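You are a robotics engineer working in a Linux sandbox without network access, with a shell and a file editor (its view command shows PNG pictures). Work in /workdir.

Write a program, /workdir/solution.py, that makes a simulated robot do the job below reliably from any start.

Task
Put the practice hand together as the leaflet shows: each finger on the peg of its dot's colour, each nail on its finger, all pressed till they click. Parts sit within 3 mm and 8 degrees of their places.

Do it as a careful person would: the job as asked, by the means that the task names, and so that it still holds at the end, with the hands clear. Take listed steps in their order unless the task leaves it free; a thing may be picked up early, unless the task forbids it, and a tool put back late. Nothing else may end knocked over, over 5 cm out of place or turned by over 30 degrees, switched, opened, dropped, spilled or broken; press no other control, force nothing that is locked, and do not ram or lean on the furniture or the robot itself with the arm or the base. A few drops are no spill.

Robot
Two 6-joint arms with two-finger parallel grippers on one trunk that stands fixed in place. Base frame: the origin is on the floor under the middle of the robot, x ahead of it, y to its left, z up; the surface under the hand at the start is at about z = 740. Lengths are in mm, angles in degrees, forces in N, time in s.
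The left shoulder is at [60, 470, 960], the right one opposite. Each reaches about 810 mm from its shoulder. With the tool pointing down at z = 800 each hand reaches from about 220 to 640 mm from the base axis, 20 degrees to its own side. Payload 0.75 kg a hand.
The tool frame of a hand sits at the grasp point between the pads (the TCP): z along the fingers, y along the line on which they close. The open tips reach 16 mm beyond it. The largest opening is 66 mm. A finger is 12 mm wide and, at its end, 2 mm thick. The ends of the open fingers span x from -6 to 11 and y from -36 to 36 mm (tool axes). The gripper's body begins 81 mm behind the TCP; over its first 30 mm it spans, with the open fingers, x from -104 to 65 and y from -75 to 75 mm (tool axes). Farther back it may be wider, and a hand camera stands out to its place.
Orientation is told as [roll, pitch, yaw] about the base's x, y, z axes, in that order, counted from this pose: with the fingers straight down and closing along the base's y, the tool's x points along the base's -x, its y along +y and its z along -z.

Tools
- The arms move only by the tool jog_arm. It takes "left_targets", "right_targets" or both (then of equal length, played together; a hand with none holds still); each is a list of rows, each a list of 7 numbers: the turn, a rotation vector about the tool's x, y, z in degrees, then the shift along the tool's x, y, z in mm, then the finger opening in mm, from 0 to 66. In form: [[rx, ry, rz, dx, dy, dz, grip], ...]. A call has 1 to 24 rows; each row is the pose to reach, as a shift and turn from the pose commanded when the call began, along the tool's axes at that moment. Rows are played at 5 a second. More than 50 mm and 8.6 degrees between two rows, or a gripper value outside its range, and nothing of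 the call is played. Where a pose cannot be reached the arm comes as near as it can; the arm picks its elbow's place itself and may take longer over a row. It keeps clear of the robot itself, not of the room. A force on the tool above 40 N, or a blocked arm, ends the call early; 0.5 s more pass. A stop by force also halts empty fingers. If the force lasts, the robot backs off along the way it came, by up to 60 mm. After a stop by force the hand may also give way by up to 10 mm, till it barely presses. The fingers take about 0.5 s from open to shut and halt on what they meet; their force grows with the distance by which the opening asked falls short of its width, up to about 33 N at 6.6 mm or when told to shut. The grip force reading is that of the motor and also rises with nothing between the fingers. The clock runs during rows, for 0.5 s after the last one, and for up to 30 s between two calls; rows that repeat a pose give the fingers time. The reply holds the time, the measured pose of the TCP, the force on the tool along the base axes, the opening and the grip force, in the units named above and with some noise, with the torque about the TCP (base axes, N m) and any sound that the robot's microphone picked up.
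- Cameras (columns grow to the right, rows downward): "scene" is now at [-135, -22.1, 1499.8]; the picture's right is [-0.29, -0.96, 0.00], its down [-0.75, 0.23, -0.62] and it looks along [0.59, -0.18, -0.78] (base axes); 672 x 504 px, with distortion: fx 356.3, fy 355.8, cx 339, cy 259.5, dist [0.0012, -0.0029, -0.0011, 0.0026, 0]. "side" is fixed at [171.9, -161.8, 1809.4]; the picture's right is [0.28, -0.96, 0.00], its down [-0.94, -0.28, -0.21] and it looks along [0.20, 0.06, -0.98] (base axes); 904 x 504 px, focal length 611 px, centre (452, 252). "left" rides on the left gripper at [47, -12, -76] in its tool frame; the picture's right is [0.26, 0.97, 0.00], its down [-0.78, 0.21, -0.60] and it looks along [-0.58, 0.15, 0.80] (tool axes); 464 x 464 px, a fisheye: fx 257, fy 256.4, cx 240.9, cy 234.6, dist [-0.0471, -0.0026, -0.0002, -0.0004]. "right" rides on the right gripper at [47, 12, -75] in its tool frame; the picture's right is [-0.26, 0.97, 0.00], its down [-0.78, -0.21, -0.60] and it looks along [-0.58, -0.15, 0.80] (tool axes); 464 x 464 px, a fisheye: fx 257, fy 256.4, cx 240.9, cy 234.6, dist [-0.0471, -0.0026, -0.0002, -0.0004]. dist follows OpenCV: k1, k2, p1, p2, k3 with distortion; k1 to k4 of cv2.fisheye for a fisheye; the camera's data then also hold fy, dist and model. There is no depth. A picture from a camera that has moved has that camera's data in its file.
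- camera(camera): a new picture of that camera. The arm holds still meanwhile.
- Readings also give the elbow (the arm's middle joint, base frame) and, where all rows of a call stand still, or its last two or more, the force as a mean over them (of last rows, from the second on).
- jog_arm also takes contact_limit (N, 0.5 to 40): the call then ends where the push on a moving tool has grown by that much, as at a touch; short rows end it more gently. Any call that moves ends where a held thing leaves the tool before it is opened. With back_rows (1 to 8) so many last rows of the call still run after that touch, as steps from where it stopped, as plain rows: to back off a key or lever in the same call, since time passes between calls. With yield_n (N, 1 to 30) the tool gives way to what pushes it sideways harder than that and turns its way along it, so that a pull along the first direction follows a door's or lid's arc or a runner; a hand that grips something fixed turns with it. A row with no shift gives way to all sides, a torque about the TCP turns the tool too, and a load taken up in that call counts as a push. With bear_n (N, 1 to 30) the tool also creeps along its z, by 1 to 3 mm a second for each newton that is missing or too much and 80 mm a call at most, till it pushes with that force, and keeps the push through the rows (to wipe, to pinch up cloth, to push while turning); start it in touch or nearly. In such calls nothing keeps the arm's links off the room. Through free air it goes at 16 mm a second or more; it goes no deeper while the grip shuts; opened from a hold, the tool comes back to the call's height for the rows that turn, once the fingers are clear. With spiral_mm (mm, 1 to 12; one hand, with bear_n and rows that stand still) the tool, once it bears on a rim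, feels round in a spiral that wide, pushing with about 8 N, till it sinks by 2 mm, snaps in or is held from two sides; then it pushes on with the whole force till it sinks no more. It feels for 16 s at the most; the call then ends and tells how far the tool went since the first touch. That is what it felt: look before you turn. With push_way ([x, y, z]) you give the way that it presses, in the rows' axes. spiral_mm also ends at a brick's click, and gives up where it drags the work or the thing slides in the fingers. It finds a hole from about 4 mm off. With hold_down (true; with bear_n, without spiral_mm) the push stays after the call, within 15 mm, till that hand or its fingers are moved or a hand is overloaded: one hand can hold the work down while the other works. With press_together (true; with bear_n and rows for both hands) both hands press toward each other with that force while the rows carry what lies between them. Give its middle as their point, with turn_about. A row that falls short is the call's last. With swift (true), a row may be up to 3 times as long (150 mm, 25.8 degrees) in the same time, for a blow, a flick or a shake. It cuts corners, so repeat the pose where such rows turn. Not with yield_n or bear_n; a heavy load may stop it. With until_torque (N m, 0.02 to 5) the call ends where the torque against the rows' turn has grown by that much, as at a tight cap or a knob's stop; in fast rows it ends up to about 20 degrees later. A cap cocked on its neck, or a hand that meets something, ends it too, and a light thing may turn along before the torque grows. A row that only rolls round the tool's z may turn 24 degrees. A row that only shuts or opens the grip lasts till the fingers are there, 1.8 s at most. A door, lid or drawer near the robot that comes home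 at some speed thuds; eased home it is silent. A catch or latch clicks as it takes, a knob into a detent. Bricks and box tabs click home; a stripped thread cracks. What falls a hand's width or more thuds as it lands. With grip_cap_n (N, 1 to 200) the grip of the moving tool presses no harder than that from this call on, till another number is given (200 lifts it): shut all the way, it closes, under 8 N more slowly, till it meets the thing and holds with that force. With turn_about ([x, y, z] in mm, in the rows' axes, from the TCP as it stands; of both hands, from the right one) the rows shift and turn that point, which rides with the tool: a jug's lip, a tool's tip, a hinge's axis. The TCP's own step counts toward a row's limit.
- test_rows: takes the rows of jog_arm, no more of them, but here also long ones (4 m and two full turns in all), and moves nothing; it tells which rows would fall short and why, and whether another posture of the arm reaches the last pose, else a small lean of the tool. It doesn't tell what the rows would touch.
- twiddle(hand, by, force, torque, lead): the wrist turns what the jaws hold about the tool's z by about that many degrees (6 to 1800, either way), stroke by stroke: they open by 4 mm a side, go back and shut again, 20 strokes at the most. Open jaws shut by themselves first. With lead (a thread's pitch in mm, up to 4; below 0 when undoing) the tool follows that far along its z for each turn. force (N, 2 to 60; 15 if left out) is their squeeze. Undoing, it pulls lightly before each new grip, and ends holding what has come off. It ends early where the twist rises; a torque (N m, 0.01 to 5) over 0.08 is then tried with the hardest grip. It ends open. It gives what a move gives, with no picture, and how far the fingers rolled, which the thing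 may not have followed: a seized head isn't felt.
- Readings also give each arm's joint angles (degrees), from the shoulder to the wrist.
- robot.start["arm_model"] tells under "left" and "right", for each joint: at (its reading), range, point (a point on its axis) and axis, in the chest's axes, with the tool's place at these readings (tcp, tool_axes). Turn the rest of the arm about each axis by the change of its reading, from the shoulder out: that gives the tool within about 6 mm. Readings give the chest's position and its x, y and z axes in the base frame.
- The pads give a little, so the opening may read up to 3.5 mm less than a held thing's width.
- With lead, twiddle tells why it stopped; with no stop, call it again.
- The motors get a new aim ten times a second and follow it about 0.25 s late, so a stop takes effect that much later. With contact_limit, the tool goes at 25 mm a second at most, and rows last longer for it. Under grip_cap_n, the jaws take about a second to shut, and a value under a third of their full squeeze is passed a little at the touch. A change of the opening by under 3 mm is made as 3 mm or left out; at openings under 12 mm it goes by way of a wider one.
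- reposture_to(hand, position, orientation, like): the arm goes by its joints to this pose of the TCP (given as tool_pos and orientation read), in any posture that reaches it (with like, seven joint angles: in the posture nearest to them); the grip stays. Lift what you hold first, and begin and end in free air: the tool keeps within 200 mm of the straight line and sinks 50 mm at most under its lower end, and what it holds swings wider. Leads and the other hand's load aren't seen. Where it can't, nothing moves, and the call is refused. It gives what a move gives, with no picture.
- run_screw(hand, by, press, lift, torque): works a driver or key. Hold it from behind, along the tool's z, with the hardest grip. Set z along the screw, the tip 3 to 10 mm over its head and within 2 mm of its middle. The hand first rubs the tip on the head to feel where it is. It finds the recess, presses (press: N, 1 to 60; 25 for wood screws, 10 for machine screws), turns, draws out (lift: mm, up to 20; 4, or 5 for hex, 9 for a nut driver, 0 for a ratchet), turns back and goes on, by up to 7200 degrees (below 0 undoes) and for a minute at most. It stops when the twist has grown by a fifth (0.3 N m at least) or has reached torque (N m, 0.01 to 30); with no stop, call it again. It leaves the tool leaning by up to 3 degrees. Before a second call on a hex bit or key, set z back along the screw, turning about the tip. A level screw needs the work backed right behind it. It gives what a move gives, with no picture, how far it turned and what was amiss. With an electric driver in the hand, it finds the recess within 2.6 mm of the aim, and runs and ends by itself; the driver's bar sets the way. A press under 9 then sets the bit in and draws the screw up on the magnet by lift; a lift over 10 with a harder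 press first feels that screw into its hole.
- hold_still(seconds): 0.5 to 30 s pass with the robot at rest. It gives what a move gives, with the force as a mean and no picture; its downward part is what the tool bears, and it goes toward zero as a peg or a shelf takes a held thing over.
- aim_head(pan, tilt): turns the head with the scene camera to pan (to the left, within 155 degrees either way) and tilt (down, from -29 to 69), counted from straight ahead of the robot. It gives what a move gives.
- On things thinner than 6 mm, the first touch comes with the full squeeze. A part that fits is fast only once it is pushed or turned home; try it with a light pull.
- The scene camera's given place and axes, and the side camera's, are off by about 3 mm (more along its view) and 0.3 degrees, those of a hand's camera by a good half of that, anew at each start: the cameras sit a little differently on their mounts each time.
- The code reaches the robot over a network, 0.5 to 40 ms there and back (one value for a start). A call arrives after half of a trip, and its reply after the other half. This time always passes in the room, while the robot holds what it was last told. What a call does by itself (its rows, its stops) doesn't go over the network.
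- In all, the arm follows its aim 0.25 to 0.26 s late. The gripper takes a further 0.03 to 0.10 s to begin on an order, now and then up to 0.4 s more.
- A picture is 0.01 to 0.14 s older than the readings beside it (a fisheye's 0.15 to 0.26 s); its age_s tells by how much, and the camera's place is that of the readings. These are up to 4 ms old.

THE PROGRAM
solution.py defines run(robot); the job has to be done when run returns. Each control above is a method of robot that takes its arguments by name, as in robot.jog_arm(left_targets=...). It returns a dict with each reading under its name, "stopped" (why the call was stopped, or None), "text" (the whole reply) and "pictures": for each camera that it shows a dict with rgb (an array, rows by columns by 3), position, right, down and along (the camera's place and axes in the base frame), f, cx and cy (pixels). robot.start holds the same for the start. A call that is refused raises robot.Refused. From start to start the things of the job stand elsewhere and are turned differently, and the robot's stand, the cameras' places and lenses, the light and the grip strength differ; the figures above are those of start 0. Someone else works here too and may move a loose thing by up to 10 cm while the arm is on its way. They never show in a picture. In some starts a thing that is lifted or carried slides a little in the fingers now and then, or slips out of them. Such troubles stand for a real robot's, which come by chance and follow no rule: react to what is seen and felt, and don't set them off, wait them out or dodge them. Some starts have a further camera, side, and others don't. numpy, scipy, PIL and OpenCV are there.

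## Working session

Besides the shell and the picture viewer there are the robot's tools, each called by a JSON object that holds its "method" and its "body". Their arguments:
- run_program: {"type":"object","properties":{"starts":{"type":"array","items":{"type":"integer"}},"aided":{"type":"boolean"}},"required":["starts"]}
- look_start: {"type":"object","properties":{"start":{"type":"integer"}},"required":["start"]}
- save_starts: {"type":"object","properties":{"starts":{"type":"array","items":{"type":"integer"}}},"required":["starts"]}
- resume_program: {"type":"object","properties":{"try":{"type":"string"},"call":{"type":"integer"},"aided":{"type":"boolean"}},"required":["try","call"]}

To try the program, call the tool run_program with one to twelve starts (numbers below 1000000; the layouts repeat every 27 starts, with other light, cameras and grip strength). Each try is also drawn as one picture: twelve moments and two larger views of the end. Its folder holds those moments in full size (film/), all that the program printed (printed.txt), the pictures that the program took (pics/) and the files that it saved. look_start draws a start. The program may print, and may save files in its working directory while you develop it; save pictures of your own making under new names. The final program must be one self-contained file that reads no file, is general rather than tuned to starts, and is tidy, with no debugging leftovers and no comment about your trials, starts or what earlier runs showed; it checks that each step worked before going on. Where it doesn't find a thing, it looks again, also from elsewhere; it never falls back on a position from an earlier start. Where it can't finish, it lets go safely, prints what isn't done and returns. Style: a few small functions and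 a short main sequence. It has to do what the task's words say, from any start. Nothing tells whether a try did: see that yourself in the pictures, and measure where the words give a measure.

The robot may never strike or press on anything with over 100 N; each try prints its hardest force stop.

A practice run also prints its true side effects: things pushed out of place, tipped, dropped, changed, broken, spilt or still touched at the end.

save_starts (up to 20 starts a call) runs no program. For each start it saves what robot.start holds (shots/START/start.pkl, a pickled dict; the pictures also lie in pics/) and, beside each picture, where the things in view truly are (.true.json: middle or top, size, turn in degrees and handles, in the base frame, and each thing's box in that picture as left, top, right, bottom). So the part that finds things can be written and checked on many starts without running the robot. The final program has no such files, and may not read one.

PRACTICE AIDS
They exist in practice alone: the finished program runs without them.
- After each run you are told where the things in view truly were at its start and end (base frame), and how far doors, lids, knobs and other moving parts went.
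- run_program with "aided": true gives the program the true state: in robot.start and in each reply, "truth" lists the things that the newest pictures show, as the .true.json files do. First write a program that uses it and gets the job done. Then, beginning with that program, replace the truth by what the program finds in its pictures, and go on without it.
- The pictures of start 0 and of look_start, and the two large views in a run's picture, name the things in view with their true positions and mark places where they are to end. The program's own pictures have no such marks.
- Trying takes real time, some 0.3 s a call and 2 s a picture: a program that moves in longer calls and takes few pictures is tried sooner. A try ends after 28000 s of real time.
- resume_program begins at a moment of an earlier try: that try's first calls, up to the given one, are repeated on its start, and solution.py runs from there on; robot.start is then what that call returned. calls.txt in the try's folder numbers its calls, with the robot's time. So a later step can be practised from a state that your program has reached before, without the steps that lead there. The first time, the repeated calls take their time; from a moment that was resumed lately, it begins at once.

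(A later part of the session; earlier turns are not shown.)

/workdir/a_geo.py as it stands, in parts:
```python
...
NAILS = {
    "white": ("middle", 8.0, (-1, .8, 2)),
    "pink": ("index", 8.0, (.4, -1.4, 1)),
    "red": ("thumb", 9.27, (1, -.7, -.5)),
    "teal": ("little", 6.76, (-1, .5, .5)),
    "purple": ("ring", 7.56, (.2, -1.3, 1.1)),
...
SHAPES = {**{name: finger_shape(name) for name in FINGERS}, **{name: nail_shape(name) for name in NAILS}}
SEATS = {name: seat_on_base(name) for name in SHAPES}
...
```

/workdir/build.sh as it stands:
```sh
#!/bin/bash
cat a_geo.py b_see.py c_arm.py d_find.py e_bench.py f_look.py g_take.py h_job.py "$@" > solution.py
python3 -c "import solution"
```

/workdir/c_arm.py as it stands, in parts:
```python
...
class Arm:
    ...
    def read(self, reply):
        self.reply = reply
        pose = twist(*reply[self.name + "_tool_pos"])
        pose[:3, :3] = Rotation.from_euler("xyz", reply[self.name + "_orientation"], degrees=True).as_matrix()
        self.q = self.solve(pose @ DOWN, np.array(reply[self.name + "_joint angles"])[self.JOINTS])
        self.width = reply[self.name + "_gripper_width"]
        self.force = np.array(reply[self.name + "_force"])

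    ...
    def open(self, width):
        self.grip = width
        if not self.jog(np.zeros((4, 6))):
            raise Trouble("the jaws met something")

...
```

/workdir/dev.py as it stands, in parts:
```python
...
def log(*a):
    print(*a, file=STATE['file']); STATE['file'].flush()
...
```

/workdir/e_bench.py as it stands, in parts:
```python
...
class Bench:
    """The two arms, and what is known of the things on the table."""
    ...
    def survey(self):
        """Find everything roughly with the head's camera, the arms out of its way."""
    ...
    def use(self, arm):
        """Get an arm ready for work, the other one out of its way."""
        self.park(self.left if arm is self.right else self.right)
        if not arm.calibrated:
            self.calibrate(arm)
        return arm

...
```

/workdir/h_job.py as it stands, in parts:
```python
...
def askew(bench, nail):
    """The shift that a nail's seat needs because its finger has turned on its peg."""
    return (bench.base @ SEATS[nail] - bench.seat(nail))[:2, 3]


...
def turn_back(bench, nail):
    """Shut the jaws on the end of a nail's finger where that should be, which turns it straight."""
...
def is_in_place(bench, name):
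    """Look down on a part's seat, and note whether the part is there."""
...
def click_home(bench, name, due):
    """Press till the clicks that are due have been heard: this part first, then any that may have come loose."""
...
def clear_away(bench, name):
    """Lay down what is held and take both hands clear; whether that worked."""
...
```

```bash
cd /workdir && cat c_arm.py
```

```text
# ------------------------------------------------------------------ moving

class Link:
    """The robot's controls. It counts the parts heard to click in, less those heard to come loose."""

    def __init__(self, robot):
        self.robot, self.start, self.clicks = robot, robot.start, 0

    def call(self, control, **arguments):
        """Use a control and listen; its reply."""
        try:
            reply = getattr(self.robot, control)(**arguments)
        except self.robot.Refused as refusal:
            raise Trouble("refused: %s" % refusal)
        sounds = " ".join(line for line in reply["text"].splitlines() if line.startswith("heard"))
        self.clicks += sounds.count("snap") - sounds.count("pop")
        return reply

    def picture(self, camera):
        return View(self.call("camera", camera=camera)["pictures"][camera])


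class Arm:
    """One arm: its kinematics, the errors of its joint readings and the slack of its joints."""

    JOINTS = [0, 1, 3, 4, 5, 6]  # the readings of the joints that move
    STIFFNESS = np.array([260, 260, 315, 85, 85, 85]) * 1000 * np.radians(1) ** 2  # N mm for a degree squared

    def __init__(self, link, name):
        self.link, self.name = link, name
        start, model = link.start, link.start["arm_model"][name]
        chest = frame(start["chest axes"], start["chest position"])
        self.zero = np.array(model["at"])[self.JOINTS]
        self.limits = np.array(model["range"])[self.JOINTS].T
        self.points = place(chest, model["point"])[self.JOINTS]
        self.axes = unit(np.array(model["axis"])[self.JOINTS] @ chest[:3, :3].T)
        self.home = chest @ frame(model["tool_axes"], model["tcp"])
        self.shoulder = self.points[1]
        self.read(start)
        self.aim, self.grip = self.q, 66.0
        self.mount = inv(self.forward(self.q)) @ View(start["pictures"][name]).pose
        self.offset, self.trim, self.slack = np.zeros(6), np.zeros(6), np.array([.13, .1, .03, .13, .2, .13])
        self.hold = None  # the pose of a held part in the tool frame
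        self.calibrated = False
        self.relax()

    def forward(self, q, slopes=False):
        """The tool's pose at these joint angles; with slopes, also how it changes with each."""
        pose, points, axes = np.eye(4), [], []
        for point, axis, angle in zip(self.points, self.axes, q - self.zero):
            points.append(place(pose, point))
            axes.append(pose[:3, :3] @ axis)
            turn = twist(*point, *axis * angle)
            turn[:3, 3] = place(turn, -point)
            pose = pose @ turn
        pose = pose @ self.home
        if slopes:
            return pose, np.c_[np.radians(np.cross(axes, pose[:3, 3] - points)), axes].T
        return pose

    def solve(self, goal, q=None):
        """Joint angles for a pose; without a first guess, those of the elbow-up posture."""
        if q is None:
            wrist = place(goal, (0, 0, -200)) - self.shoulder
            bearing = np.degrees(np.arctan2(wrist[1], wrist[0])) * self.axes[0, 2]
            q = np.array([bearing, 20, 80, 0, 80, wrap(bearing - heading(goal @ DOWN) * self.axes[0, 2])])
        scale = np.array([1, 1, 1, 3.5, 3.5, 3.5])
        for _ in range(40):
            pose, slope = self.forward(q, True)
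            error = np.r_[goal[:3, 3] - pose[:3, 3], untwist(goal @ inv(pose))[3:]] * scale
            if norm(error) < 1e-3:
                break
            slope = slope * scale[:, None]
            step = np.linalg.solve(slope.T @ slope + 1e-3 * np.eye(6), slope.T @ error)
            q = q + step * min(1, 20 / np.abs(step).max())
        return q

    def read(self, reply):
        self.reply = reply
        pose = twist(*reply[self.name + "_tool_pos"])
        pose[:3, :3] = Rotation.from_euler("xyz", reply[self.name + "_orientation"], degrees=True).as_matrix()
        self.q = self.solve(pose @ DOWN, np.array(reply[self.name + "_joint angles"])[self.JOINTS])
        self.width = reply[self.name + "_gripper_width"]
        self.force = np.array(reply[self.name + "_force"])

    @property
    def pose(self):
        """Where the tool truly is."""
        return self.forward(self.q + self.offset)

    def play(self, aims, rest=1):
        """Send the motors through these joint angles, the tool going straight from one to the next."""
        path, last = [], self.aim
        for aim in aims:
            a, b = self.forward(last)[:3, 3], self.forward(aim)[:3, 3]
            turn = max(norm(self.forward(q, True)[1][3:] @ (aim - last)) for q in np.linspace(last, aim, 3))
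            count = int(max(norm(b - a) / 46, turn / 8)) + 1
            for share in np.arange(1, count + 1) / count:
                path.append(self.forward(last + (aim - last) * share))
                path[-1][:3, 3] = a + (b - a) * share
            last = aim
        path += path[-1:] * rest
        for k in range(0, len(path), 24):
            poses, origin = path[k:k + 24], inv(self.forward(self.aim))
            if not self.jog([np.roll(untwist(origin @ pose), 3) for pose in poses]):
                return False
            self.aim = self.solve(poses[-1], self.q)
        return True

    def jog(self, rows, **options):
        """Play rows; whether they ran to their end."""
        targets = [[*map(float, row), float(self.grip)] for row in rows]
        self.read(self.link.call("jog_arm", **{self.name + "_targets": targets}, **options))
        stopped = self.reply["stopped"]
        if stopped or options:
            self.aim = self.q
            self.relax()
        if self.hold is not None and self.width < 3:
            self.hold = None
            raise Slip(self.pose[:2, 3])
        return not stopped

    def stretch(self, pose):
        """The distance from the shoulder to the wrist."""
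        return norm(pose[..., :3, 3] - 200 * pose[..., :3, 2] - self.shoulder, axis=-1)

    def reaches(self, pose, spare=0):
        """Whether a pose lies comfortably inside the arm's range, with so much to spare."""
        if not 200 + spare < self.stretch(pose) < STRETCH:
            return False
        q = self.solve(pose)
        leeway = np.minimum(q - self.limits[0], self.limits[1] - q) - spare
        return (norm(untwist(inv(pose) @ self.forward(q))) < .1 and q[4] > 20 and abs(q[3]) < 70
                and (leeway > (5, 3, 5, 10, 10, 15)).all())

    def drawn_in(self, pose):
        """A pose, brought nearer to the shoulder if it is out of reach."""
        out = place(pose, (0, 0, -200)) - self.shoulder
        excess = max(0, norm(out[:2]) - np.sqrt(STRETCH ** 2 - out[2] ** 2))
        return twist(*-unit(out[:2]) * excess) @ pose

    def joints_for(self, goal):
        """The joint readings at which the tool truly has this pose."""
        near = norm(untwist(inv(self.pose) @ goal)[3:]) < 20 and norm(self.pose[:3, 3] - goal[:3, 3]) < 100
        q = self.solve(goal, self.q + self.offset if near else None)
        if norm(untwist(inv(goal) @ self.forward(q))) > .1 or q[2] < 8:
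            raise Trouble("a pose is out of reach")
        return q - self.offset

    def bearing(self, q, force):
        """The turn of each motor's aim that adds an upward force at the tool."""
        return self.forward(q, True)[1][2] * force / self.STIFFNESS

    def lead(self, q, way=0):
        """How far the motors have to aim beyond the joints to bear the arm, and to move each joint a given way."""
        sag = self.bearing(q, 10.6) * (1, 1, 1, .3, .3, .3)
        return sag + self.trim + way * (self.slack + .62 * np.abs(sag))

    def move(self, goal, pace=99.0, last=1.0, via=(), touching=False):
        """Go straight to a pose, taking up the joints' slack first; pace and last step in degrees a row."""
        stations = [self.q] + [self.joints_for(pose) for pose in via]
        start, q = stations[-1], self.joints_for(goal)
        way = np.clip((q - start) / .1, -1, 1)
        aims = [station + self.lead(station) for station in stations[1:] for _ in range(2)]
        taut = start + self.lead(start, way)
        aims += list(np.linspace(aims[-1] if via else self.aim, taut, 4 if pace < 2 else 2)[1:])
        total = left = np.abs(q - start).max() + 1e-6
        while left > 0:
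            left = max(0, left - min(pace, max(last, .45 * left)))
            station = q - (q - start) * left / total
            aims.append(station + self.lead(station, way))
        if not self.play(aims):
            raise Trouble("the %s arm met something" % self.name)
        if last < 1 and not touching:
            self.learn(np.clip(q - self.q, -1.5, 1.5) * (np.abs(q - start) > .1), way)

    def learn(self, short, way):
        """Adjust the motors' lead to how far the joints fell short; the more briskly, the farther that is."""
        fine, most = short.clip(-.5, .5), np.array([1, 1.3, 1, 3, 2, 3])
        self.trim = np.clip(self.trim + .2 * fine + .6 * (short - fine), -most, most)
        self.slack = np.clip(self.slack + .15 * way * fine, -.2, .5)

    def creep(self, goal, within=.5):
        """Move slowly, again and again, till the jaws' tips are in place or blocked; how far off they stay."""
        miss = np.inf
        for allowance in (1, 1, 1, 1, 1.5, 2, 2, 2.5, 2.5, 3, 3, 3, None):
            before, miss = miss, (place(self.pose, (0, 0, TIP_Z)) - place(goal, (0, 0, TIP_Z))) * (1, 1, .6)
            done = not allowance or norm(miss) < within * allowance and norm(untwist(inv(goal) @ self.pose)[3:]) < 1
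            if done or norm(miss) > 4 and norm(miss - before) < .5:
                return norm(miss)
            self.move(goal, .6, .12)

    def press(self, forces, due=np.inf):
        """Push straight down, harder and harder, till the count of clicks that is due is reached."""
        start = self.aim
        for force in forces:
            steady = self.play([start + self.bearing(self.q, less - force) for less in (3, 0)], 2)
            if self.link.clicks >= due or not steady:
                break
        self.play([self.q + self.lead(self.q)])

    def feel(self):
        """Bear down lightly and feel round for a hole."""
        self.jog(np.zeros((3, 6)), bear_n=7, spiral_mm=3)

    def relax(self):
        """Aim the motors at where the arm is."""
        aim = self.q + self.lead(self.q)
        pose = self.forward(aim) @ DOWN
        turn = Rotation.from_matrix(pose[:3, :3]).as_euler("xyz", degrees=True)
        self.read(self.link.call("reposture_to", hand=self.name, position=pose[:3, 3].tolist(),
                                 orientation=turn.tolist(), like=list(self.reply[self.name + "_joint angles"])))
        self.aim = aim

    def rise(self, height):
        self.move(twist(z=height) @ self.pose, .6, .2, touching=True)

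    def open(self, width):
        self.grip = width
        if not self.jog(np.zeros((4, 6))):
            raise Trouble("the jaws met something")

    def look(self):
        """A picture from this hand's camera."""
        view = self.link.picture(self.name)
        view.pose = self.pose @ self.mount
        view.hiding = moved(jaw_shape(self.width), self.pose)
        return view

    def find_jaws(self):
        """Correct the camera's place on the hand by where its picture shows the jaws."""
        view = self.look()
        view.hiding = []
        tool, share = view.fit(jaw_shape(self.width, -GREY), self.pose, (2, 2, 2, .1, .1, .1), (14, 10, 6, 3, 2))
        if share > .5:
            self.mount = inv(tool) @ view.pose
```

```bash
cd /workdir && cat > x11.py <<'EOF'


def main(robot):
    bench = Bench(robot)
    bench.survey()
    bench.mounted = {name: SEATS[name] for name in SHAPES}
    bench.survey()
    bench.use(bench.right)
    for name in NAILS:
        is_in_place(bench, name)
        log('RESULT', name, askew(bench, name))
    for k in range(3):
        is_in_place(bench, 'white')
        log('RESULT before', askew(bench, 'white'), bench.link.clicks, [(t['name'], t['centre'], t['yaw']) for t in STATE.get('truth', []) if 'white' in t['name'] or 'middle' in t['name'] or 'base' in t['name']])
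        if norm(askew(bench, 'white')) < 1: break
        turn_back(bench, 'white')
    is_in_place(bench, 'white')
    log('RESULT click', click_home(bench, 'white', 0))
    is_in_place(bench, 'white')
    log('RESULT after', askew(bench, 'white'), bench.link.clicks, [(t['name'], t['centre'], t['yaw']) for t in STATE.get('truth', []) if 'white' in t['name'] or 'middle' in t['name'] or 'base' in t['name']])
    clear_away(bench, 'white')
EOF
./build.sh dev.py x11.py
```

```text
(no output)
```

{"method": "resume_program", "body": {"try": "055_start2079", "call": 661, "aided": true}}

```text
start 2079: the program crashed; ended at 1197 s after 0 calls; force stops 0; side effects: none; picture: runs/059_start2079/film.png
truly, at the start (base frame, mm): practice thumb middle [382.0, 206.0, 748.0], turned -125.0 degrees; red false nail middle [409.0, -522.0, 768.0], turned -54.0 degrees; practice index finger middle [270.0, 56.0, 748.0], turned -163.0 degrees; pink false nail middle [454.0, -412.0, 768.0], turned -92.0 degrees; practice middle finger middle [381.0, 16.0, 748.0], turned -10.0 degrees; white false nail middle [423.0, -486.0, 768.0], turned -108.0 degrees; practice ring finger middle [505.0, 28.0, 748.0], turned 61.0 degrees; purple false nail middle [393.0, -559.0, 768.0], turned -124.0 degrees; practice little finger middle [536.0, 139.0, 748.0], turned 41.0 degrees; teal false nail middle [439.0, -448.0, 768.0], turned -140.0 degrees; practice hand base middle [470.0, -200.0, 766.0], turned -90.0 degrees
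truly, at the end (base frame, mm): practice thumb middle [486.0, -120.0, 762.0], turned -92.0 degrees; red false nail middle [473.0, -97.0, 764.0], turned -91.0 degrees; practice index finger middle [419.0, -163.0, 762.0], turned -90.0 degrees; pink false nail middle [387.0, -152.0, 764.0], turned -90.0 degrees; practice middle finger middle [407.0, -195.0, 762.0], turned -92.0 degrees; white false nail middle [367.0, -190.0, 764.0], turned -92.0 degrees; practice ring finger middle [412.0, -229.0, 762.0], turned -90.0 degrees; purple false nail middle [376.0, -237.0, 764.0], turned -91.0 degrees; practice little finger middle [431.0, -258.0, 762.0], turned -90.0 degrees; teal false nail middle [405.0, -271.0, 764.0], turned -91.0 degrees; nail holder middle [428.0, -488.0, 755.0], turned -112.0 degrees
Traceback (most recent call last):
  File "solution.py", line 1672, in run
    (main if 'main' in globals() else _run)(robot)
    ~~~~~~~~~~~~~~~~~~~~~~~~~~~~~~~~~~~~~~~^^^^^^^
  File "solution.py", line 1680, in main
    bench = Bench(robot)
  File "solution.py", line 1666, in init
    _init(self, robot); STATE['bench'] = self
    ~~~~~^^^^^^^^^^^^^
  File "solution.py", line 825, in __init__
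    self.right, self.left = Arm(self.link, "right"), Arm(self.link, "left")
                            ~~~^^^^^^^^^^^^^^^^^^^^
  File "solution.py", line 516, in __init__
    self.mount = inv(self.forward(self.q)) @ View(start["pictures"][name]).pose
                                                  ~~~~~~~~~~~~~~~~~^^^^^^
KeyError: 'right'
```

```bash
cd /workdir && python3 - <<'EOF'
s = open('x11.py').read()
s = s.replace("    bench = Bench(robot)\n", "    robot.start['pictures'] = {n: robot.camera(camera=n)['pictures'][n] for n in ('left', 'right')}\n    bench = Bench(robot)\n")
open('x11.py', 'w').write(s)
EOF
./build.sh dev.py x11.py
```

```text
(no output)
```

{"method": "resume_program", "body": {"try": "055_start2079", "call": 661, "aided": true}}

```text
start 2079: the program ran to its end; ended at 1309 s after 69 calls; force stops 0; side effects: none; picture: runs/060_start2079/film.png
truly, at the start (base frame, mm): practice thumb middle [382.0, 206.0, 748.0], turned -125.0 degrees; red false nail middle [409.0, -522.0, 768.0], turned -54.0 degrees; practice index finger middle [270.0, 56.0, 748.0], turned -163.0 degrees; pink false nail middle [454.0, -412.0, 768.0], turned -92.0 degrees; practice middle finger middle [381.0, 16.0, 748.0], turned -10.0 degrees; white false nail middle [423.0, -486.0, 768.0], turned -108.0 degrees; practice ring finger middle [505.0, 28.0, 748.0], turned 61.0 degrees; purple false nail middle [393.0, -559.0, 768.0], turned -124.0 degrees; practice little finger middle [536.0, 139.0, 748.0], turned 41.0 degrees; teal false nail middle [439.0, -448.0, 768.0], turned -140.0 degrees; practice hand base middle [470.0, -200.0, 766.0], turned -90.0 degrees
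truly, at the end (base frame, mm): practice thumb middle [484.0, -122.0, 762.0], turned -91.0 degrees; red false nail middle [470.0, -99.0, 764.0], turned -89.0 degrees; practice index finger middle [418.0, -168.0, 762.0], turned -89.0 degrees; pink false nail middle [386.0, -157.0, 764.0], turned -89.0 degrees; practice middle finger middle [406.0, -199.0, 762.0], turned -91.0 degrees; white false nail middle [366.0, -196.0, 764.0], turned -90.0 degrees; practice ring finger middle [412.0, -233.0, 762.0], turned -89.0 degrees; purple false nail middle [377.0, -242.0, 764.0], turned -89.0 degrees; practice little finger middle [431.0, -261.0, 762.0], turned -89.0 degrees; teal false nail middle [406.0, -275.0, 764.0], turned -90.0 degrees; nail holder middle [428.0, -488.0, 755.0], turned -112.0 degrees
```

```bash
cd /workdir && grep -E "^RESULT|TROUBLE|-> |^turn_back|^press_home|heard" runs/060_start2079/log.txt | cut -c1-330
```

```text
   -> True clicks 0 of 10 askew [ 2.31 -2.12] [('white false nail', [367.0, -190.0, 764.0], -92.0, 0), ('practice hand base', [470.0, -200.0, 766.0], -90.0, 0)]
RESULT white [-0.17 -2.31]
   -> True clicks 0 of 10 askew [-0.32  0.36] [('pink false nail', [387.0, -152.0, 764.0], -90.0, 0), ('practice hand base', [470.0, -200.0, 766.0], -90.0, 0)]
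RESULT pink [0.11 0.3 ]
   -> True clicks 0 of 10 askew [ 1.3  -2.02] [('red false nail', [473.0, -97.0, 764.0], -91.0, 0), ('practice hand base', [470.0, -200.0, 766.0], -90.0, 0)]
RESULT red [-1.11 -0.67]
   -> True clicks 0 of 10 askew [ 0.15 -0.21] [('teal false nail', [405.0, -271.0, 764.0], -91.0, 0), ('practice hand base', [470.0, -200.0, 766.0], -90.0, 0)]
RESULT teal [ 0.07 -0.13]
   -> True clicks 0 of 10 askew [-0.21  0.22] [('purple false nail', [376.0, -237.0, 764.0], -91.0, 0), ('practice hand base', [470.0, -200.0, 766.0], -90.0, 0)]
RESULT purple [-0.05  0.21]
   -> True clicks 0 of 10 askew [ 2.36 -2.16] [('white false nail', [367.0, -190.0, 764.0], -92.0, 0), ('practice hand base', [470.0, -200.0, 766.0], -90.0, 0)]
RESULT before [-0.18 -2.35] 0 [('practice middle finger', [407.0, -195.0, 762.0], -92.0), ('white false nail', [367.0, -190.0, 764.0], -92.0), ('practice hand base', [470.0, -200.0, 766.0], -90.0)]
turn_back white call 28 clock 1237.9 real 41
   -> True clicks 0 of 10 askew [ 2.43 -2.22] [('white false nail', [366.0, -192.0, 764.0], -91.0, 0), ('practice hand base', [470.0, -201.0, 766.0], -90.0, 0)]
RESULT before [-0.16 -2.42] 0 [('practice middle finger', [406.0, -196.0, 762.0], -92.0), ('white false nail', [366.0, -192.0, 764.0], -91.0), ('practice hand base', [470.0, -201.0, 766.0], -90.0)]
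turn_back white call 41 clock 1261.9 real 57
   -> True clicks 0 of 10 askew [ 2.34 -2.14] [('white false nail', [366.0, -194.0, 764.0], -91.0, 0), ('practice hand base', [470.0, -202.0, 766.0], -89.0, 0)]
RESULT before [-0.14 -2.33] 0 [('practice middle finger', [406.0, -198.0, 762.0], -91.0), ('white false nail', [366.0, -194.0, 764.0], -91.0), ('practice hand base', [470.0, -202.0, 766.0], -89.0)]
turn_back white call 51 clock 1280.2 real 71
   -> True clicks 0 of 10 askew [ 2.24 -2.05] [('white false nail', [366.0, -196.0, 764.0], -90.0, 0), ('practice hand base', [469.0, -203.0, 766.0], -89.0, 0)]
RESULT click True
   -> True clicks 0 of 10 askew [ 2.25 -2.06] [('white false nail', [366.0, -196.0, 764.0], -90.0, 0), ('practice hand base', [469.0, -203.0, 766.0], -89.0, 0)]
RESULT after [-0.11 -2.25] 0 [('practice middle finger', [406.0, -199.0, 762.0], -91.0), ('white false nail', [366.0, -196.0, 764.0], -90.0), ('practice hand base', [469.0, -203.0, 766.0], -89.0)]
```

```bash
cd /workdir && mkdir -p old/v12_turn_back && cp h_job.py old/v12_turn_back/ && cp old/v11/h_job.py h_job.py && ./build.sh && cmp solution.py old/v11/solution_clean.py && echo same && wc solution.py && awk 'length>120' solution.py | wc -l && cat a_geo.py b_see.py
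```

```text
same
 1528  9384 72429 solution.py
0
"""Put the practice hand together: five fingers on their pegs, then five nails.

The head's camera finds things roughly; their exact poses come from fitting
their outlines to the hand cameras' pictures. The right hand fits every part.
A part that is out of its reach, or does not lie face up, is first laid down
anew. A part counts as done when it is seen in its seat and has been heard to
click. Poses are 4 x 4 matrices, lengths mm, angles degrees, forces N.
"""
import collections
import contextlib
import functools
import itertools

import cv2
import numpy as np
from numpy.linalg import inv, norm
from scipy.optimize import least_squares
from scipy.spatial.transform import Rotation

TABLE = 740.0
PLATE = 14.0  # the top of the base's plate, over the table
PAD_X, TIP_Z = 3.3, 16.3  # the middle of the jaws' tips, in the tool frame
STRETCH = 585  # the farthest that a wrist works from its shoulder
UP = np.array([0, 0, 1.0])
DOWN = np.diag([-1.0, 1.0, -1.0, 1.0])  # the tool, pointing straight down


class Trouble(Exception):
    """A step did not work."""


class Slip(Trouble):
    """A held part was lost over a point of the table."""

    def __init__(self, where):
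        super().__init__("it slipped out of the jaws")
        self.where = where


# ---------------------------------------------------------------- geometry

def twist(x=0, y=0, z=0, rx=0, ry=0, rz=0):
    """The pose with this shift and this rotation vector."""
    pose = np.eye(4)
    pose[:3, :3] = cv2.Rodrigues(np.radians([rx, ry, rz]))[0]
    pose[:3, 3] = x, y, z
    return pose


def untwist(pose):
    return np.r_[pose[:3, 3], Rotation.from_matrix(pose[:3, :3]).as_rotvec(degrees=True)]


def place(pose, points):
    """Points carried by a pose, or by each of a stack of poses."""
    origin = pose[:3, 3] if pose.ndim == 2 else pose[:, None, :3, 3]
    return np.asarray(points, float) @ pose[..., :3, :3].swapaxes(-1, -2) + origin


def frame(axes, origin):
    pose = np.eye(4)
    u, _, v = np.linalg.svd(np.array(axes, float).T)
    pose[:3, :3], pose[:3, 3] = u @ v, origin
    return pose


def level(pose):
    return twist(*pose[:3, 3], rz=heading(pose))


def unit(v):
    return v / np.maximum(norm(v, axis=-1, keepdims=True), 1e-12)


def heading(pose):
    return np.degrees(np.arctan2(pose[1, 0], pose[0, 0]))


def tilt(pose):
    return np.degrees(np.arccos(np.clip(pose[2, 2], -1, 1)))


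def bank(pose):
    """How far a thing is rolled about its length."""
    return np.degrees(np.arctan2(pose[2, 1], pose[2, 2]))


def wrap(angle):
    return (angle + 180) % 360 - 180


def first(row):
    return row[0]


# ------------------------------------------------------------------ shapes

GREY, SKIN = np.ones(3) / 3, np.array([1, 0, -1.0])

# each of red, green and blue over their mean
COLOURS = {"white": (1.03, 1, .97), "yellow": (1.55, 1.22, .22), "green": (.62, 1.53, .85), "blue": (.5, .85, 1.65),
           "orange": (1.85, .82, .33), "pink": (1.36, .72, .91), "red": (1.93, .47, .59), "teal": (.33, 1.3, 1.36),
           "purple": (1, .6, 1.4), "skin": (1.3, .95, .74), "shade": (1.51, .92, .57)}
# length, half widths (root, nail bed, tip), seat on the plate (x, y, turn), peg colour, dot colour, its contrast
FINGERS = {
    "thumb": (63.0, (10.37, 9.46, 9.08), (31.0, 54.85, -58.4), GREY, "white", (-.7, 0, 1)),
    "index": (76.8, (9.07, 8.16, 7.67), (-16.33, 24.3, -20.2), (.5, .5, -1), "yellow", (0, .7, -1)),
    "middle": (88.7, (9.11, 8.22, 7.69), (-21.18, 1.7, -3.8), (-.7, 1, -.3), "green", (-1, .6, 0)),
    "ring": (81.9, (8.84, 8.0, 7.47), (-19.42, -21.4, 11.9), (-1, 0, 1), "blue", (-1, 0, .7)),
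    "little": (66.8, (7.94, 7.25, 6.57), (-11.57, -43.05, 28.1), (1, -.4, -.6), "orange", (.7, -.6, -.6)),
}
# its finger, half width, contrast
NAILS = {
    "white": ("middle", 8.0, (-1, .8, 2)),
    "pink": ("index", 8.0, (.4, -1.4, 1)),
    "red": ("thumb", 9.27, (1, -.7, -.5)),
    "teal": ("little", 6.76, (-1, .5, .5)),
    "purple": ("ring", 7.56, (.2, -1.3, 1.1)),
}
ROOT_TO_PEG, TIP_TO_SLOT, BED, TAB = 14.45, 12.1, 11.57, 6.3
DOT, NAIL_TOP = (-10.6, 0, 17.0), (-6, 0, 4)


class Piece:
    """A convex body, or a flat mark that faces one way.

    Its edge is sought where `colour` falls off; it hides pieces of no higher layer.
    """

    def __init__(self, corners, colour=None, layer=1.0, face=(0, 0, 0)):
        self.corners = np.vstack(corners).astype(float)
        self.colour = None if colour is None else np.array(colour, np.float32)
        self.layer, self.face = layer, np.array(face)

    def moved(self, pose, lift=0):
        return Piece([place(pose, self.corners)], self.colour, self.layer + lift, pose[:3, :3] @ self.face)

    def shows_to(self, eye):
        return not self.face.any() or unit(eye - self.corners[0]) @ self.face > .25


def at_height(outline, z):
    return np.c_[outline, np.full(len(outline), z)]


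def across(x, section):
    """An outline in y and z, set at a given x."""
    return np.c_[np.zeros(len(section)) + x, section]


def oblong(a, b, z, radius=0):
    """A level rectangle with half sides a and b and rounded corners."""
    t = np.linspace(0, np.pi / 2, 6 if radius else 1)
    corner = np.c_[a - radius + radius * np.cos(t), b - radius + radius * np.sin(t)]
    return at_height(np.vstack([corner * s for s in itertools.product((1, -1), repeat=2)]), z)


def oval(a, b, power=2):
    """An outline with half axes a and b; the higher the power, the squarer."""
    t = np.arange(32) * np.pi / 16
    circle = np.c_[np.cos(t), np.sin(t)]
    return np.sign(circle) * np.abs(circle) ** (2 / power) * (a, b)


def seat_on_base(name):
    if name in NAILS:
        return seat_on_base(NAILS[name][0]) @ seat_on_finger(name)
    x, y, turn = FINGERS[name][2]
    return twist(x, y, .9, rz=turn)


def seat_on_finger(name):
    return twist(TIP_TO_SLOT - FINGERS[NAILS[name][0]][0] - .45, 0, BED + .2)


def base_shape():
    """Origin: the middle of the plate's top; x towards the wrist."""
    palm = []
    # the palm's cross-sections: middle, half axes, and how they skew and bow along x
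    for x, y, z, a, b, skew, bow in [
            (-19.2, -6.5, 7.8, 39.1, 5.1, 1.1, 9.8), (-9.8, -8.7, 8.0, 42.1, 13.5, 2.5, 2.6),
            (-7.8, -8.9, 8.1, 42.4, 17.2, 2.6, 3.6), (16.0, -8.2, 8.9, 44.7, 19.7, -1.0, -2.1),
            (40.4, -8.1, 10.1, 43.8, 21.1, 0.0, -4.9), (67.1, -6.7, 12.0, 39.5, 21.2, -1.5, -2.5),
            (91.1, -4.1, 14.1, 28.1, 20.4, 1.0, -0.3)]:
        u, v = oval(1, b, 3.36).T
        palm.append(np.c_[x - skew * u + bow * u * u, y + a * u, np.maximum(z + v, 0)])
    wrist = oval(29.0, 19.2, 2.62) + (-4.2, 17.5)
    stump = [place(twist(x, y, z, rz=turn), across(0, oval(a, b, 3.53))) for x, y, z, a, b, turn in
             [(32.9, 53.5, 8.8, 10.5, 8.3, -58), (52.7, 19.3, 13.8, 21.9, 11.2, -46.3)]]
    pegs = [Piece([oblong(10.43, 2.42, -.9), oblong(10.43, 2.42, 7)], FINGERS[name][3])
            .moved(seat_on_base(name) @ twist(-ROOT_TO_PEG)) for name in FINGERS]
    return moved([Piece([oblong(125, 125, 0, 17.8), oblong(125, 125, -12, 17.8)], -GREY, 0),
                  Piece(palm, SKIN), Piece(stump, SKIN), Piece([across(75, wrist), across(116, wrist)], SKIN),
                  Piece([across(116, wrist * 1.04), across(124, wrist * 1.04)])], np.diag([.991] * 3 + [1])) + pegs


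def finger_shape(name):
    """Origin: under the root; the tip lies towards -x."""
    length, (root, bed, tip), *_, dot = FINGERS[name]
    t = np.linspace(-np.pi / 2, np.pi / 2, 13)

    def ring(x, a, height, inset=0):
        return across(x, oval(a - inset, height / 2 - inset, 3.36) + (0, height / 2))

    def plan(k, z):
        end = np.c_[-length + tip * (.954 - (k - .046) * np.cos(t)), tip * k * np.sin(t)]
        return at_height(np.vstack([end, [(22 - length, bed * k), (22 - length, -bed * k)]]), z)

    return [Piece([ring(0, root, 17.68, 1.2), ring(-1.5, root, 17.68), ring(19.5 - length, bed, 15.1)], SKIN),
            Piece([plan(.6, 0), plan(.9, 1.5), plan(1, 5), plan(1, BED - 1.44), plan(.915, BED)], SKIN),
            Piece([at_height(oval(4.07, 4.07), 0) + DOT], dot, 1.5, UP),
            Piece([oblong(3.62, 1.73, BED) + (TIP_TO_SLOT - length, 0, 0)], -GREY, 1.5, UP),
            Piece([oblong(11, 3.05, 0) - (15.3, 0, 0)], -GREY, 1.5, -UP)]


def nail_shape(name):
    """Origin: on the underside at the tab; x towards the finger's root."""
    _, half, colour = NAILS[name]
    shell = []
    # cross-sections: place, share of the full width, height
    for x, w, h in [(-19.2, .145, 2.19), (-18.4, .352, 3.35), (-16.1, .627, 4.19), (-11.6, .889, 4.17),
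                    (-5.7, .997, 4.07), (.35, 1, 3.95), (5.35, .888, 3.48), (7.3, .676, 3.23), (8.1, .455, 1.96)]:
        shell += [across(x, oval(w * half, h - 1.54, 1.86)[:17] + (0, 1.54)), [(x, w * half, 0), (x, -w * half, 0)]]
    return [Piece(shell, colour)]


def jaw_shape(width, colour=None):
    """Both jaws, in the tool frame."""
    jaw = np.array([(-1.8, 0, 16.3), (8.4, .1, 16.3), (0, 2, 16.3), (8, 2.6, 16.3), (16.7, 10.3, -19),
                    (17.8, 23.8, -32.8), (-26.9, 7.1, -52.6), (1.4, 50.6, -60.7), (29.2, 23.1, -48.9),
                    (16.3, 44.6, -49.3), (-12.4, 8.4, -76.9), (1.6, 30.7, -77.1), (16.1, 38.4, -64.5),
                    (15.9, 10.4, -33.1)]) + (0, width / 2, 0)
    return [Piece([part * (1, side, 1)], colour, 9) for side in (1, -1) for part in (jaw[:8], jaw[6:])]


@functools.lru_cache(99)
def gripper_points(opening):
    """Points all over the outside of the gripper and the wrist, in the tool frame."""
    jaws = [piece.corners for piece in jaw_shape(opening)[::2]]
    edges = [np.vstack(jaw[:4, None] + share * (jaw[4:] - jaw[:4, None]))
             for jaw in jaws for share in (.08, .17, .3, .6)]
    corners = np.array([(-104, 0), (-104, 45), (-40, 75), (40, 75), (65, 45), (65, 0)])
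    body = np.vstack([*np.linspace(corners[:-1], corners[1:], 5, endpoint=False), corners[-1:]])
    half = np.vstack([at_height(body, -81), at_height(corners, -150), np.linspace((60, 3, -63), (60, 24, -63), 4)])
    return np.vstack([*jaws, *edges, half, half * (1, -1, 1), at_height(oval(50, 50)[::4], -220)])


def moved(shape, pose, lift=0):
    return [piece.moved(pose, lift) for piece in shape]


def corners_of(shape):
    return np.vstack([piece.corners for piece in shape])


def loose_shape(name):
    """A part off its seat; a nail then shows its tab."""
    if name in FINGERS:
        return SHAPES[name]
    tab = [oblong(3.5, 1.6, 0), oblong(3.5, 1.6, -TAB)]
    shell = moved(SHAPES[name], np.diag([1.013] * 3 + [1]))
    return shell + [Piece(tab, GREY), Piece(tab, -shell[0].colour, 1.5, -UP)]


def lying(name, roll=0, pitch=0):
    """A part's pose over the middle of the spot that it lies on."""
    pose, corners = twist(ry=pitch) @ twist(rx=roll), corners_of(SHAPES[name])
    middle = place(pose, (corners.min(0) + corners.max(0)) / 2)
    return twist(*-middle[:2], -place(pose, corners_of(loose_shape(name)))[:, 2].min()) @ pose


def rests(name):
    """The ways that a part can come to lie; it can be fitted from the first."""
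    if name in FINGERS:
        return [lying(name, roll) for roll in (0, 45, -45, 90, -90)] + [lying(name, 180, -4)]
    lean = np.degrees(np.arctan2(TAB, NAILS[name][1] - 1.6))
    return [lying(name, *way) for way in ((0, -22), (lean, -6), (-lean, -6), (90, 0), (-90, 0), (180, 0))]


def holder_shape(rack):
    """The strip with its posts and the nails that are on them. Origin: on the middle post."""
    shape = [Piece([oblong(23.7, 104.6, -18.8)], GREY, 0), Piece([oblong(3, 110, -19) - (24, 0, 0)], None, 0)]
    for name, post in zip(rack, POSTS):
        top = nail_shape(name) if name else [Piece([oblong(3.6, 1.7, 0)], -GREY)]
        shape += moved([Piece([oblong(6, 4, -19), oblong(6, 4, 0)], None, .5)] + top, post)
    return shape


BASE = base_shape()
SHAPES = {**{name: finger_shape(name) for name in FINGERS}, **{name: nail_shape(name) for name in NAILS}}
SEATS = {name: seat_on_base(name) for name in SHAPES}
POSTS = [twist(y=y) for y in range(-80, 81, 40)]


# ------------------------------------------------------------------ seeing

def rim(points):
    """The points of a convex body that make up its outline, in order."""
    rays = unit(points)
    axis = unit(rays.mean(0))
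    for _ in range(20):
        widest = rays[(rays @ axis).argmin()]
        if widest @ axis > .1:
            break
        axis = unit(axis + .2 * widest)
    side = unit(np.cross(axis, (.3, .5, .1)))
    flat = points @ np.array([side, np.cross(axis, side)]).T / np.maximum(points @ axis, 1e-3)[:, None]
    return points[cv2.convexHull(flat.astype(np.float32), returnPoints=False)[:, 0]]


def cone(outline):
    """Inward normals of the planes through the camera and an outline's sides."""
    normals = unit(np.cross(outline, np.roll(outline, -1, 0)))
    return normals * np.sign((normals @ outline.mean(0)).sum())


class View:
    """A picture, the pose of its camera, and what is known to stand in its way."""

    def __init__(self, picture):
        self.pose = frame([picture[k] for k in ("right", "down", "along")], picture["position"])
        self.focal = np.array([picture["f"], picture.get("fy", picture["f"])])
        self.centre = np.array([picture["cx"], picture["cy"]])
        self.dist = np.array(picture.get("dist", np.zeros(5)), float)
        self.fisheye = picture.get("model") == "fisheye"
        self.hiding = []
        image = picture["rgb"].astype(np.float32)
        image *= 135 / max(30, np.percentile(image[::4, ::4].mean(2), 88))
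        some = image[::4, ::4].reshape(-1, 3)
        light = some.mean(1)
        grey = some[(light > 45) & (light < 220) & (np.ptp(some, axis=1) < .25 * light)]
        self.image = image / np.median(grey / grey.mean(1, keepdims=True), 0) if len(grey) > 50 else image

    def project(self, points):
        """Pixels of points given in the camera's frame."""
        k = self.dist
        if self.fisheye:
            r = norm(points[..., :2], axis=-1, keepdims=True) + 1e-12
            t = np.arctan2(r, points[..., 2:])
            flat = points[..., :2] / r * t * np.polyval([*k[3::-1], 1], t * t)
        else:
            flat = points[..., :2] / points[..., 2:]
            r = (flat * flat).sum(-1, keepdims=True)
            flat = flat * (np.polyval([k[4], k[1], k[0], 1], r) + 2 * flat @ k[[3, 2], None]) + r * k[[3, 2]]
        return flat * self.focal + self.centre

    def pixels(self, points):
        return self.project(place(inv(self.pose), points))

    def look_up(self, pixels, image=None):
        image = self.image if image is None else image
        return cv2.remap(image, pixels.astype(np.float32), None, cv2.INTER_LINEAR)

    def colours(self, point):
        """How far the colour at a point is from each of those that are known."""
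        rgb = np.median(self.look_up(self.pixels(point + at_height(oval(1.5, 1.5), 0))[None])[0], 0) + 1
        return {name: norm(rgb / rgb.mean() - colour) for name, colour in COLOURS.items()}

    def covers(self, shape, points, margin=0):
        """Which of these points lie within a shape's outline."""
        camera, covered = inv(self.pose), np.zeros(len(points), bool)
        for piece in moved(shape, camera):
            covered |= (place(camera, points) @ cone(rim(piece.corners)).T).min(1) > -margin
        return covered

    def shows(self, colour, point):
        """Whether a point is in plain view and has this colour."""
        distances = self.colours(point)
        return not self.covers(self.hiding, [point])[0] and min(distances, key=distances.get) == colour

    def in_sight(self, points, pixels):
        size = self.image.shape[1::-1]
        ahead = unit(points)[..., 2] > (.5 if self.fisheye else .1)
        return ahead & (pixels > 4).all(-1) & (pixels < np.subtract(size, 5)).all(-1)

    def outline(self, shape, pose, gap=3.0):
        """Unhidden points on a shape's outline: own coordinates, pixels, outward normals, colours."""
        camera, eye = inv(self.pose), place(inv(pose), self.pose[:3, 3])
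        shape = [piece for piece in shape if piece.shows_to(eye)]
        pieces = moved(shape, camera @ pose) + moved(self.hiding, camera)
        rims = [rim(piece.corners) for piece in pieces]
        cones = [cone(corners) for corners in rims]
        found = [(np.zeros((0, 3)), np.zeros((0, 2)), np.zeros((0, 2)), np.zeros((0, 3)))]
        for k, piece in enumerate(shape):
            if piece.colour is None:
                continue
            a, b = rims[k], np.roll(rims[k], -1, 0)
            arcs = np.arccos(np.clip((unit(a) * unit(b)).sum(1), -1, 1))
            ends = np.cumsum(arcs)
            count = max(8, int(ends[-1] * self.focal[0] / gap))
            along = (np.arange(count) + .5) * ends[-1] / count
            side = np.searchsorted(ends, along)
            left = ends[side] - along
            near_a = np.sin(left) / norm(a[side], axis=1)
            near_b = np.sin(arcs[side] - left) / norm(b[side], axis=1)
            points = a[side] + (near_b / (near_a + near_b))[:, None] * (b - a)[side]
            rays, inward = unit(points), cones[k][side]
            pixels = self.project(points)
            normals = unit(self.project(rays + 1e-3 * np.cross(inward, rays)) - pixels)[:, ::-1] * (1, -1)
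            normals *= np.sign(((self.project(rays - 1e-3 * inward) - pixels) * normals).sum(1))[:, None]
            seen = self.in_sight(points, pixels)
            for m, other in enumerate(pieces):
                if m != k and other.layer >= piece.layer:
                    seen &= (rays @ cones[m].T).min(1) < -(4 if other.layer > 8 else 2) / self.focal[0]
            found.append((place(inv(camera @ pose), points[seen]), pixels[seen], normals[seen],
                          np.tile(piece.colour, (seen.sum(), 1))))
        return [np.vstack(column) for column in zip(*found)]

    def edges(self, pixels, normals, colours, reach):
        """How far out along each normal the nearest clear edge lies, and whether there is one."""
        steps = np.arange(-reach - 1, reach + 1.01, .5)
        line = pixels[:, None] + steps[:, None] * normals[:, None]
        sideways = normals[:, None, ::-1] * (-1, 1)
        value = (sum(self.look_up(line + k * sideways) for k in (-1, 0, 1)) * colours[:, None]).sum(2) / 3
        fall, steps = (value[:, :-4] + value[:, 1:-3] - value[:, 3:-1] - value[:, 4:]) / 3, steps[2:-2]
        rows = np.arange(len(fall))
        best = np.clip((fall * np.exp(-.5 * (steps / reach) ** 2)).argmax(1), 1, len(steps) - 2)
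        for _ in range(2):
            best = np.clip(best + fall[rows[:, None], best[:, None] + (-1, 0, 1)].argmax(1) - 1, 1, len(steps) - 2)
        before, peak, after = (fall[rows, best + k] for k in (-1, 0, 1))
        finer = np.clip(.5 * (before - after) / np.minimum(before - 2 * peak + after, -1e-6), -1, 1)
        return steps[best] + .5 * finer, (peak >= np.maximum(before, after)) & (peak > 5)

    def fit(self, shape, guess, doubt, reaches=(6, 4, 3, 2, 2)):
        """The pose that lays a shape's outline on the picture, and the share of the outline that agrees.

        `doubt` tells how far the guess may be off along and about each axis, `reaches` how many pixels
        from the outline edges are sought in each round.
        """
        pose, camera, firmness = guess, inv(self.pose), np.diag(1 / np.square(doubt))
        nudges = [twist(*row) for row in np.eye(6) * .01]
        for reach in reaches:
            points, pixels, normals, colours = self.outline(shape, pose)
            if len(points) < 12:
                return guess, 0.0
            offsets, clear = self.edges(pixels, normals, colours, reach)

            def misses(trial):
                return (((self.project(place(camera @ trial, points)) - pixels) * normals).sum(1) - offsets)[clear]

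            for round_ in range(4):
                miss = misses(pose)
                slope = np.array([misses(pose @ nudge) - miss for nudge in nudges]) / .01
                weighted = slope / (1 + (miss / max(.4, reach / (3 + 2 * round_))) ** 2)
                pull = weighted @ miss + firmness @ untwist(inv(guess) @ pose)
                pose = pose @ twist(*-np.linalg.solve(weighted @ slope.T + firmness, pull))
        return pose, (np.abs(misses(pose)) < 1).sum() / len(points)

    def agreement(self, shape, pose):
        """For each point of a shape's outline, how closely it lies on an edge."""
        _, pixels, normals, colours = self.outline(shape, pose, 1.5)
        if len(pixels) < 24:
            return np.zeros(1)
        offsets, clear = self.edges(pixels, normals, colours, 2)
        return np.exp(-(offsets / .45) ** 2) * clear

    def search(self, shape, guess, span, turns=(0,), step=1.5):
        """The best of a grid of level poses round a guess."""
        grid = np.arange(-span, span + .1, step)
        shifts = at_height(np.array(list(itertools.product(grid, grid))), 0)
        soft = cv2.GaussianBlur(self.image, (0, 0), 1.5)
        middle = corners_of(shape).mean(0)
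        best = (-np.inf, guess)
        for turn in turns:
            pose = guess @ twist(*middle, rz=turn) @ twist(*-middle)
            points, _, normals, colours = self.outline(shape, pose, 7)
            if len(points):
                pixels = self.pixels(place(pose, points + shifts[:, None]))
                fall = self.look_up(pixels - 2.5 * normals, soft) - self.look_up(pixels + 2.5 * normals, soft)
                score = np.clip((fall * colours).sum(2), -10, 25).sum(1) / (len(points) + 10)
                if score.max() > best[0]:
                    best = score.max(), pose @ twist(*shifts[score.argmax()])
        return best[1]
```

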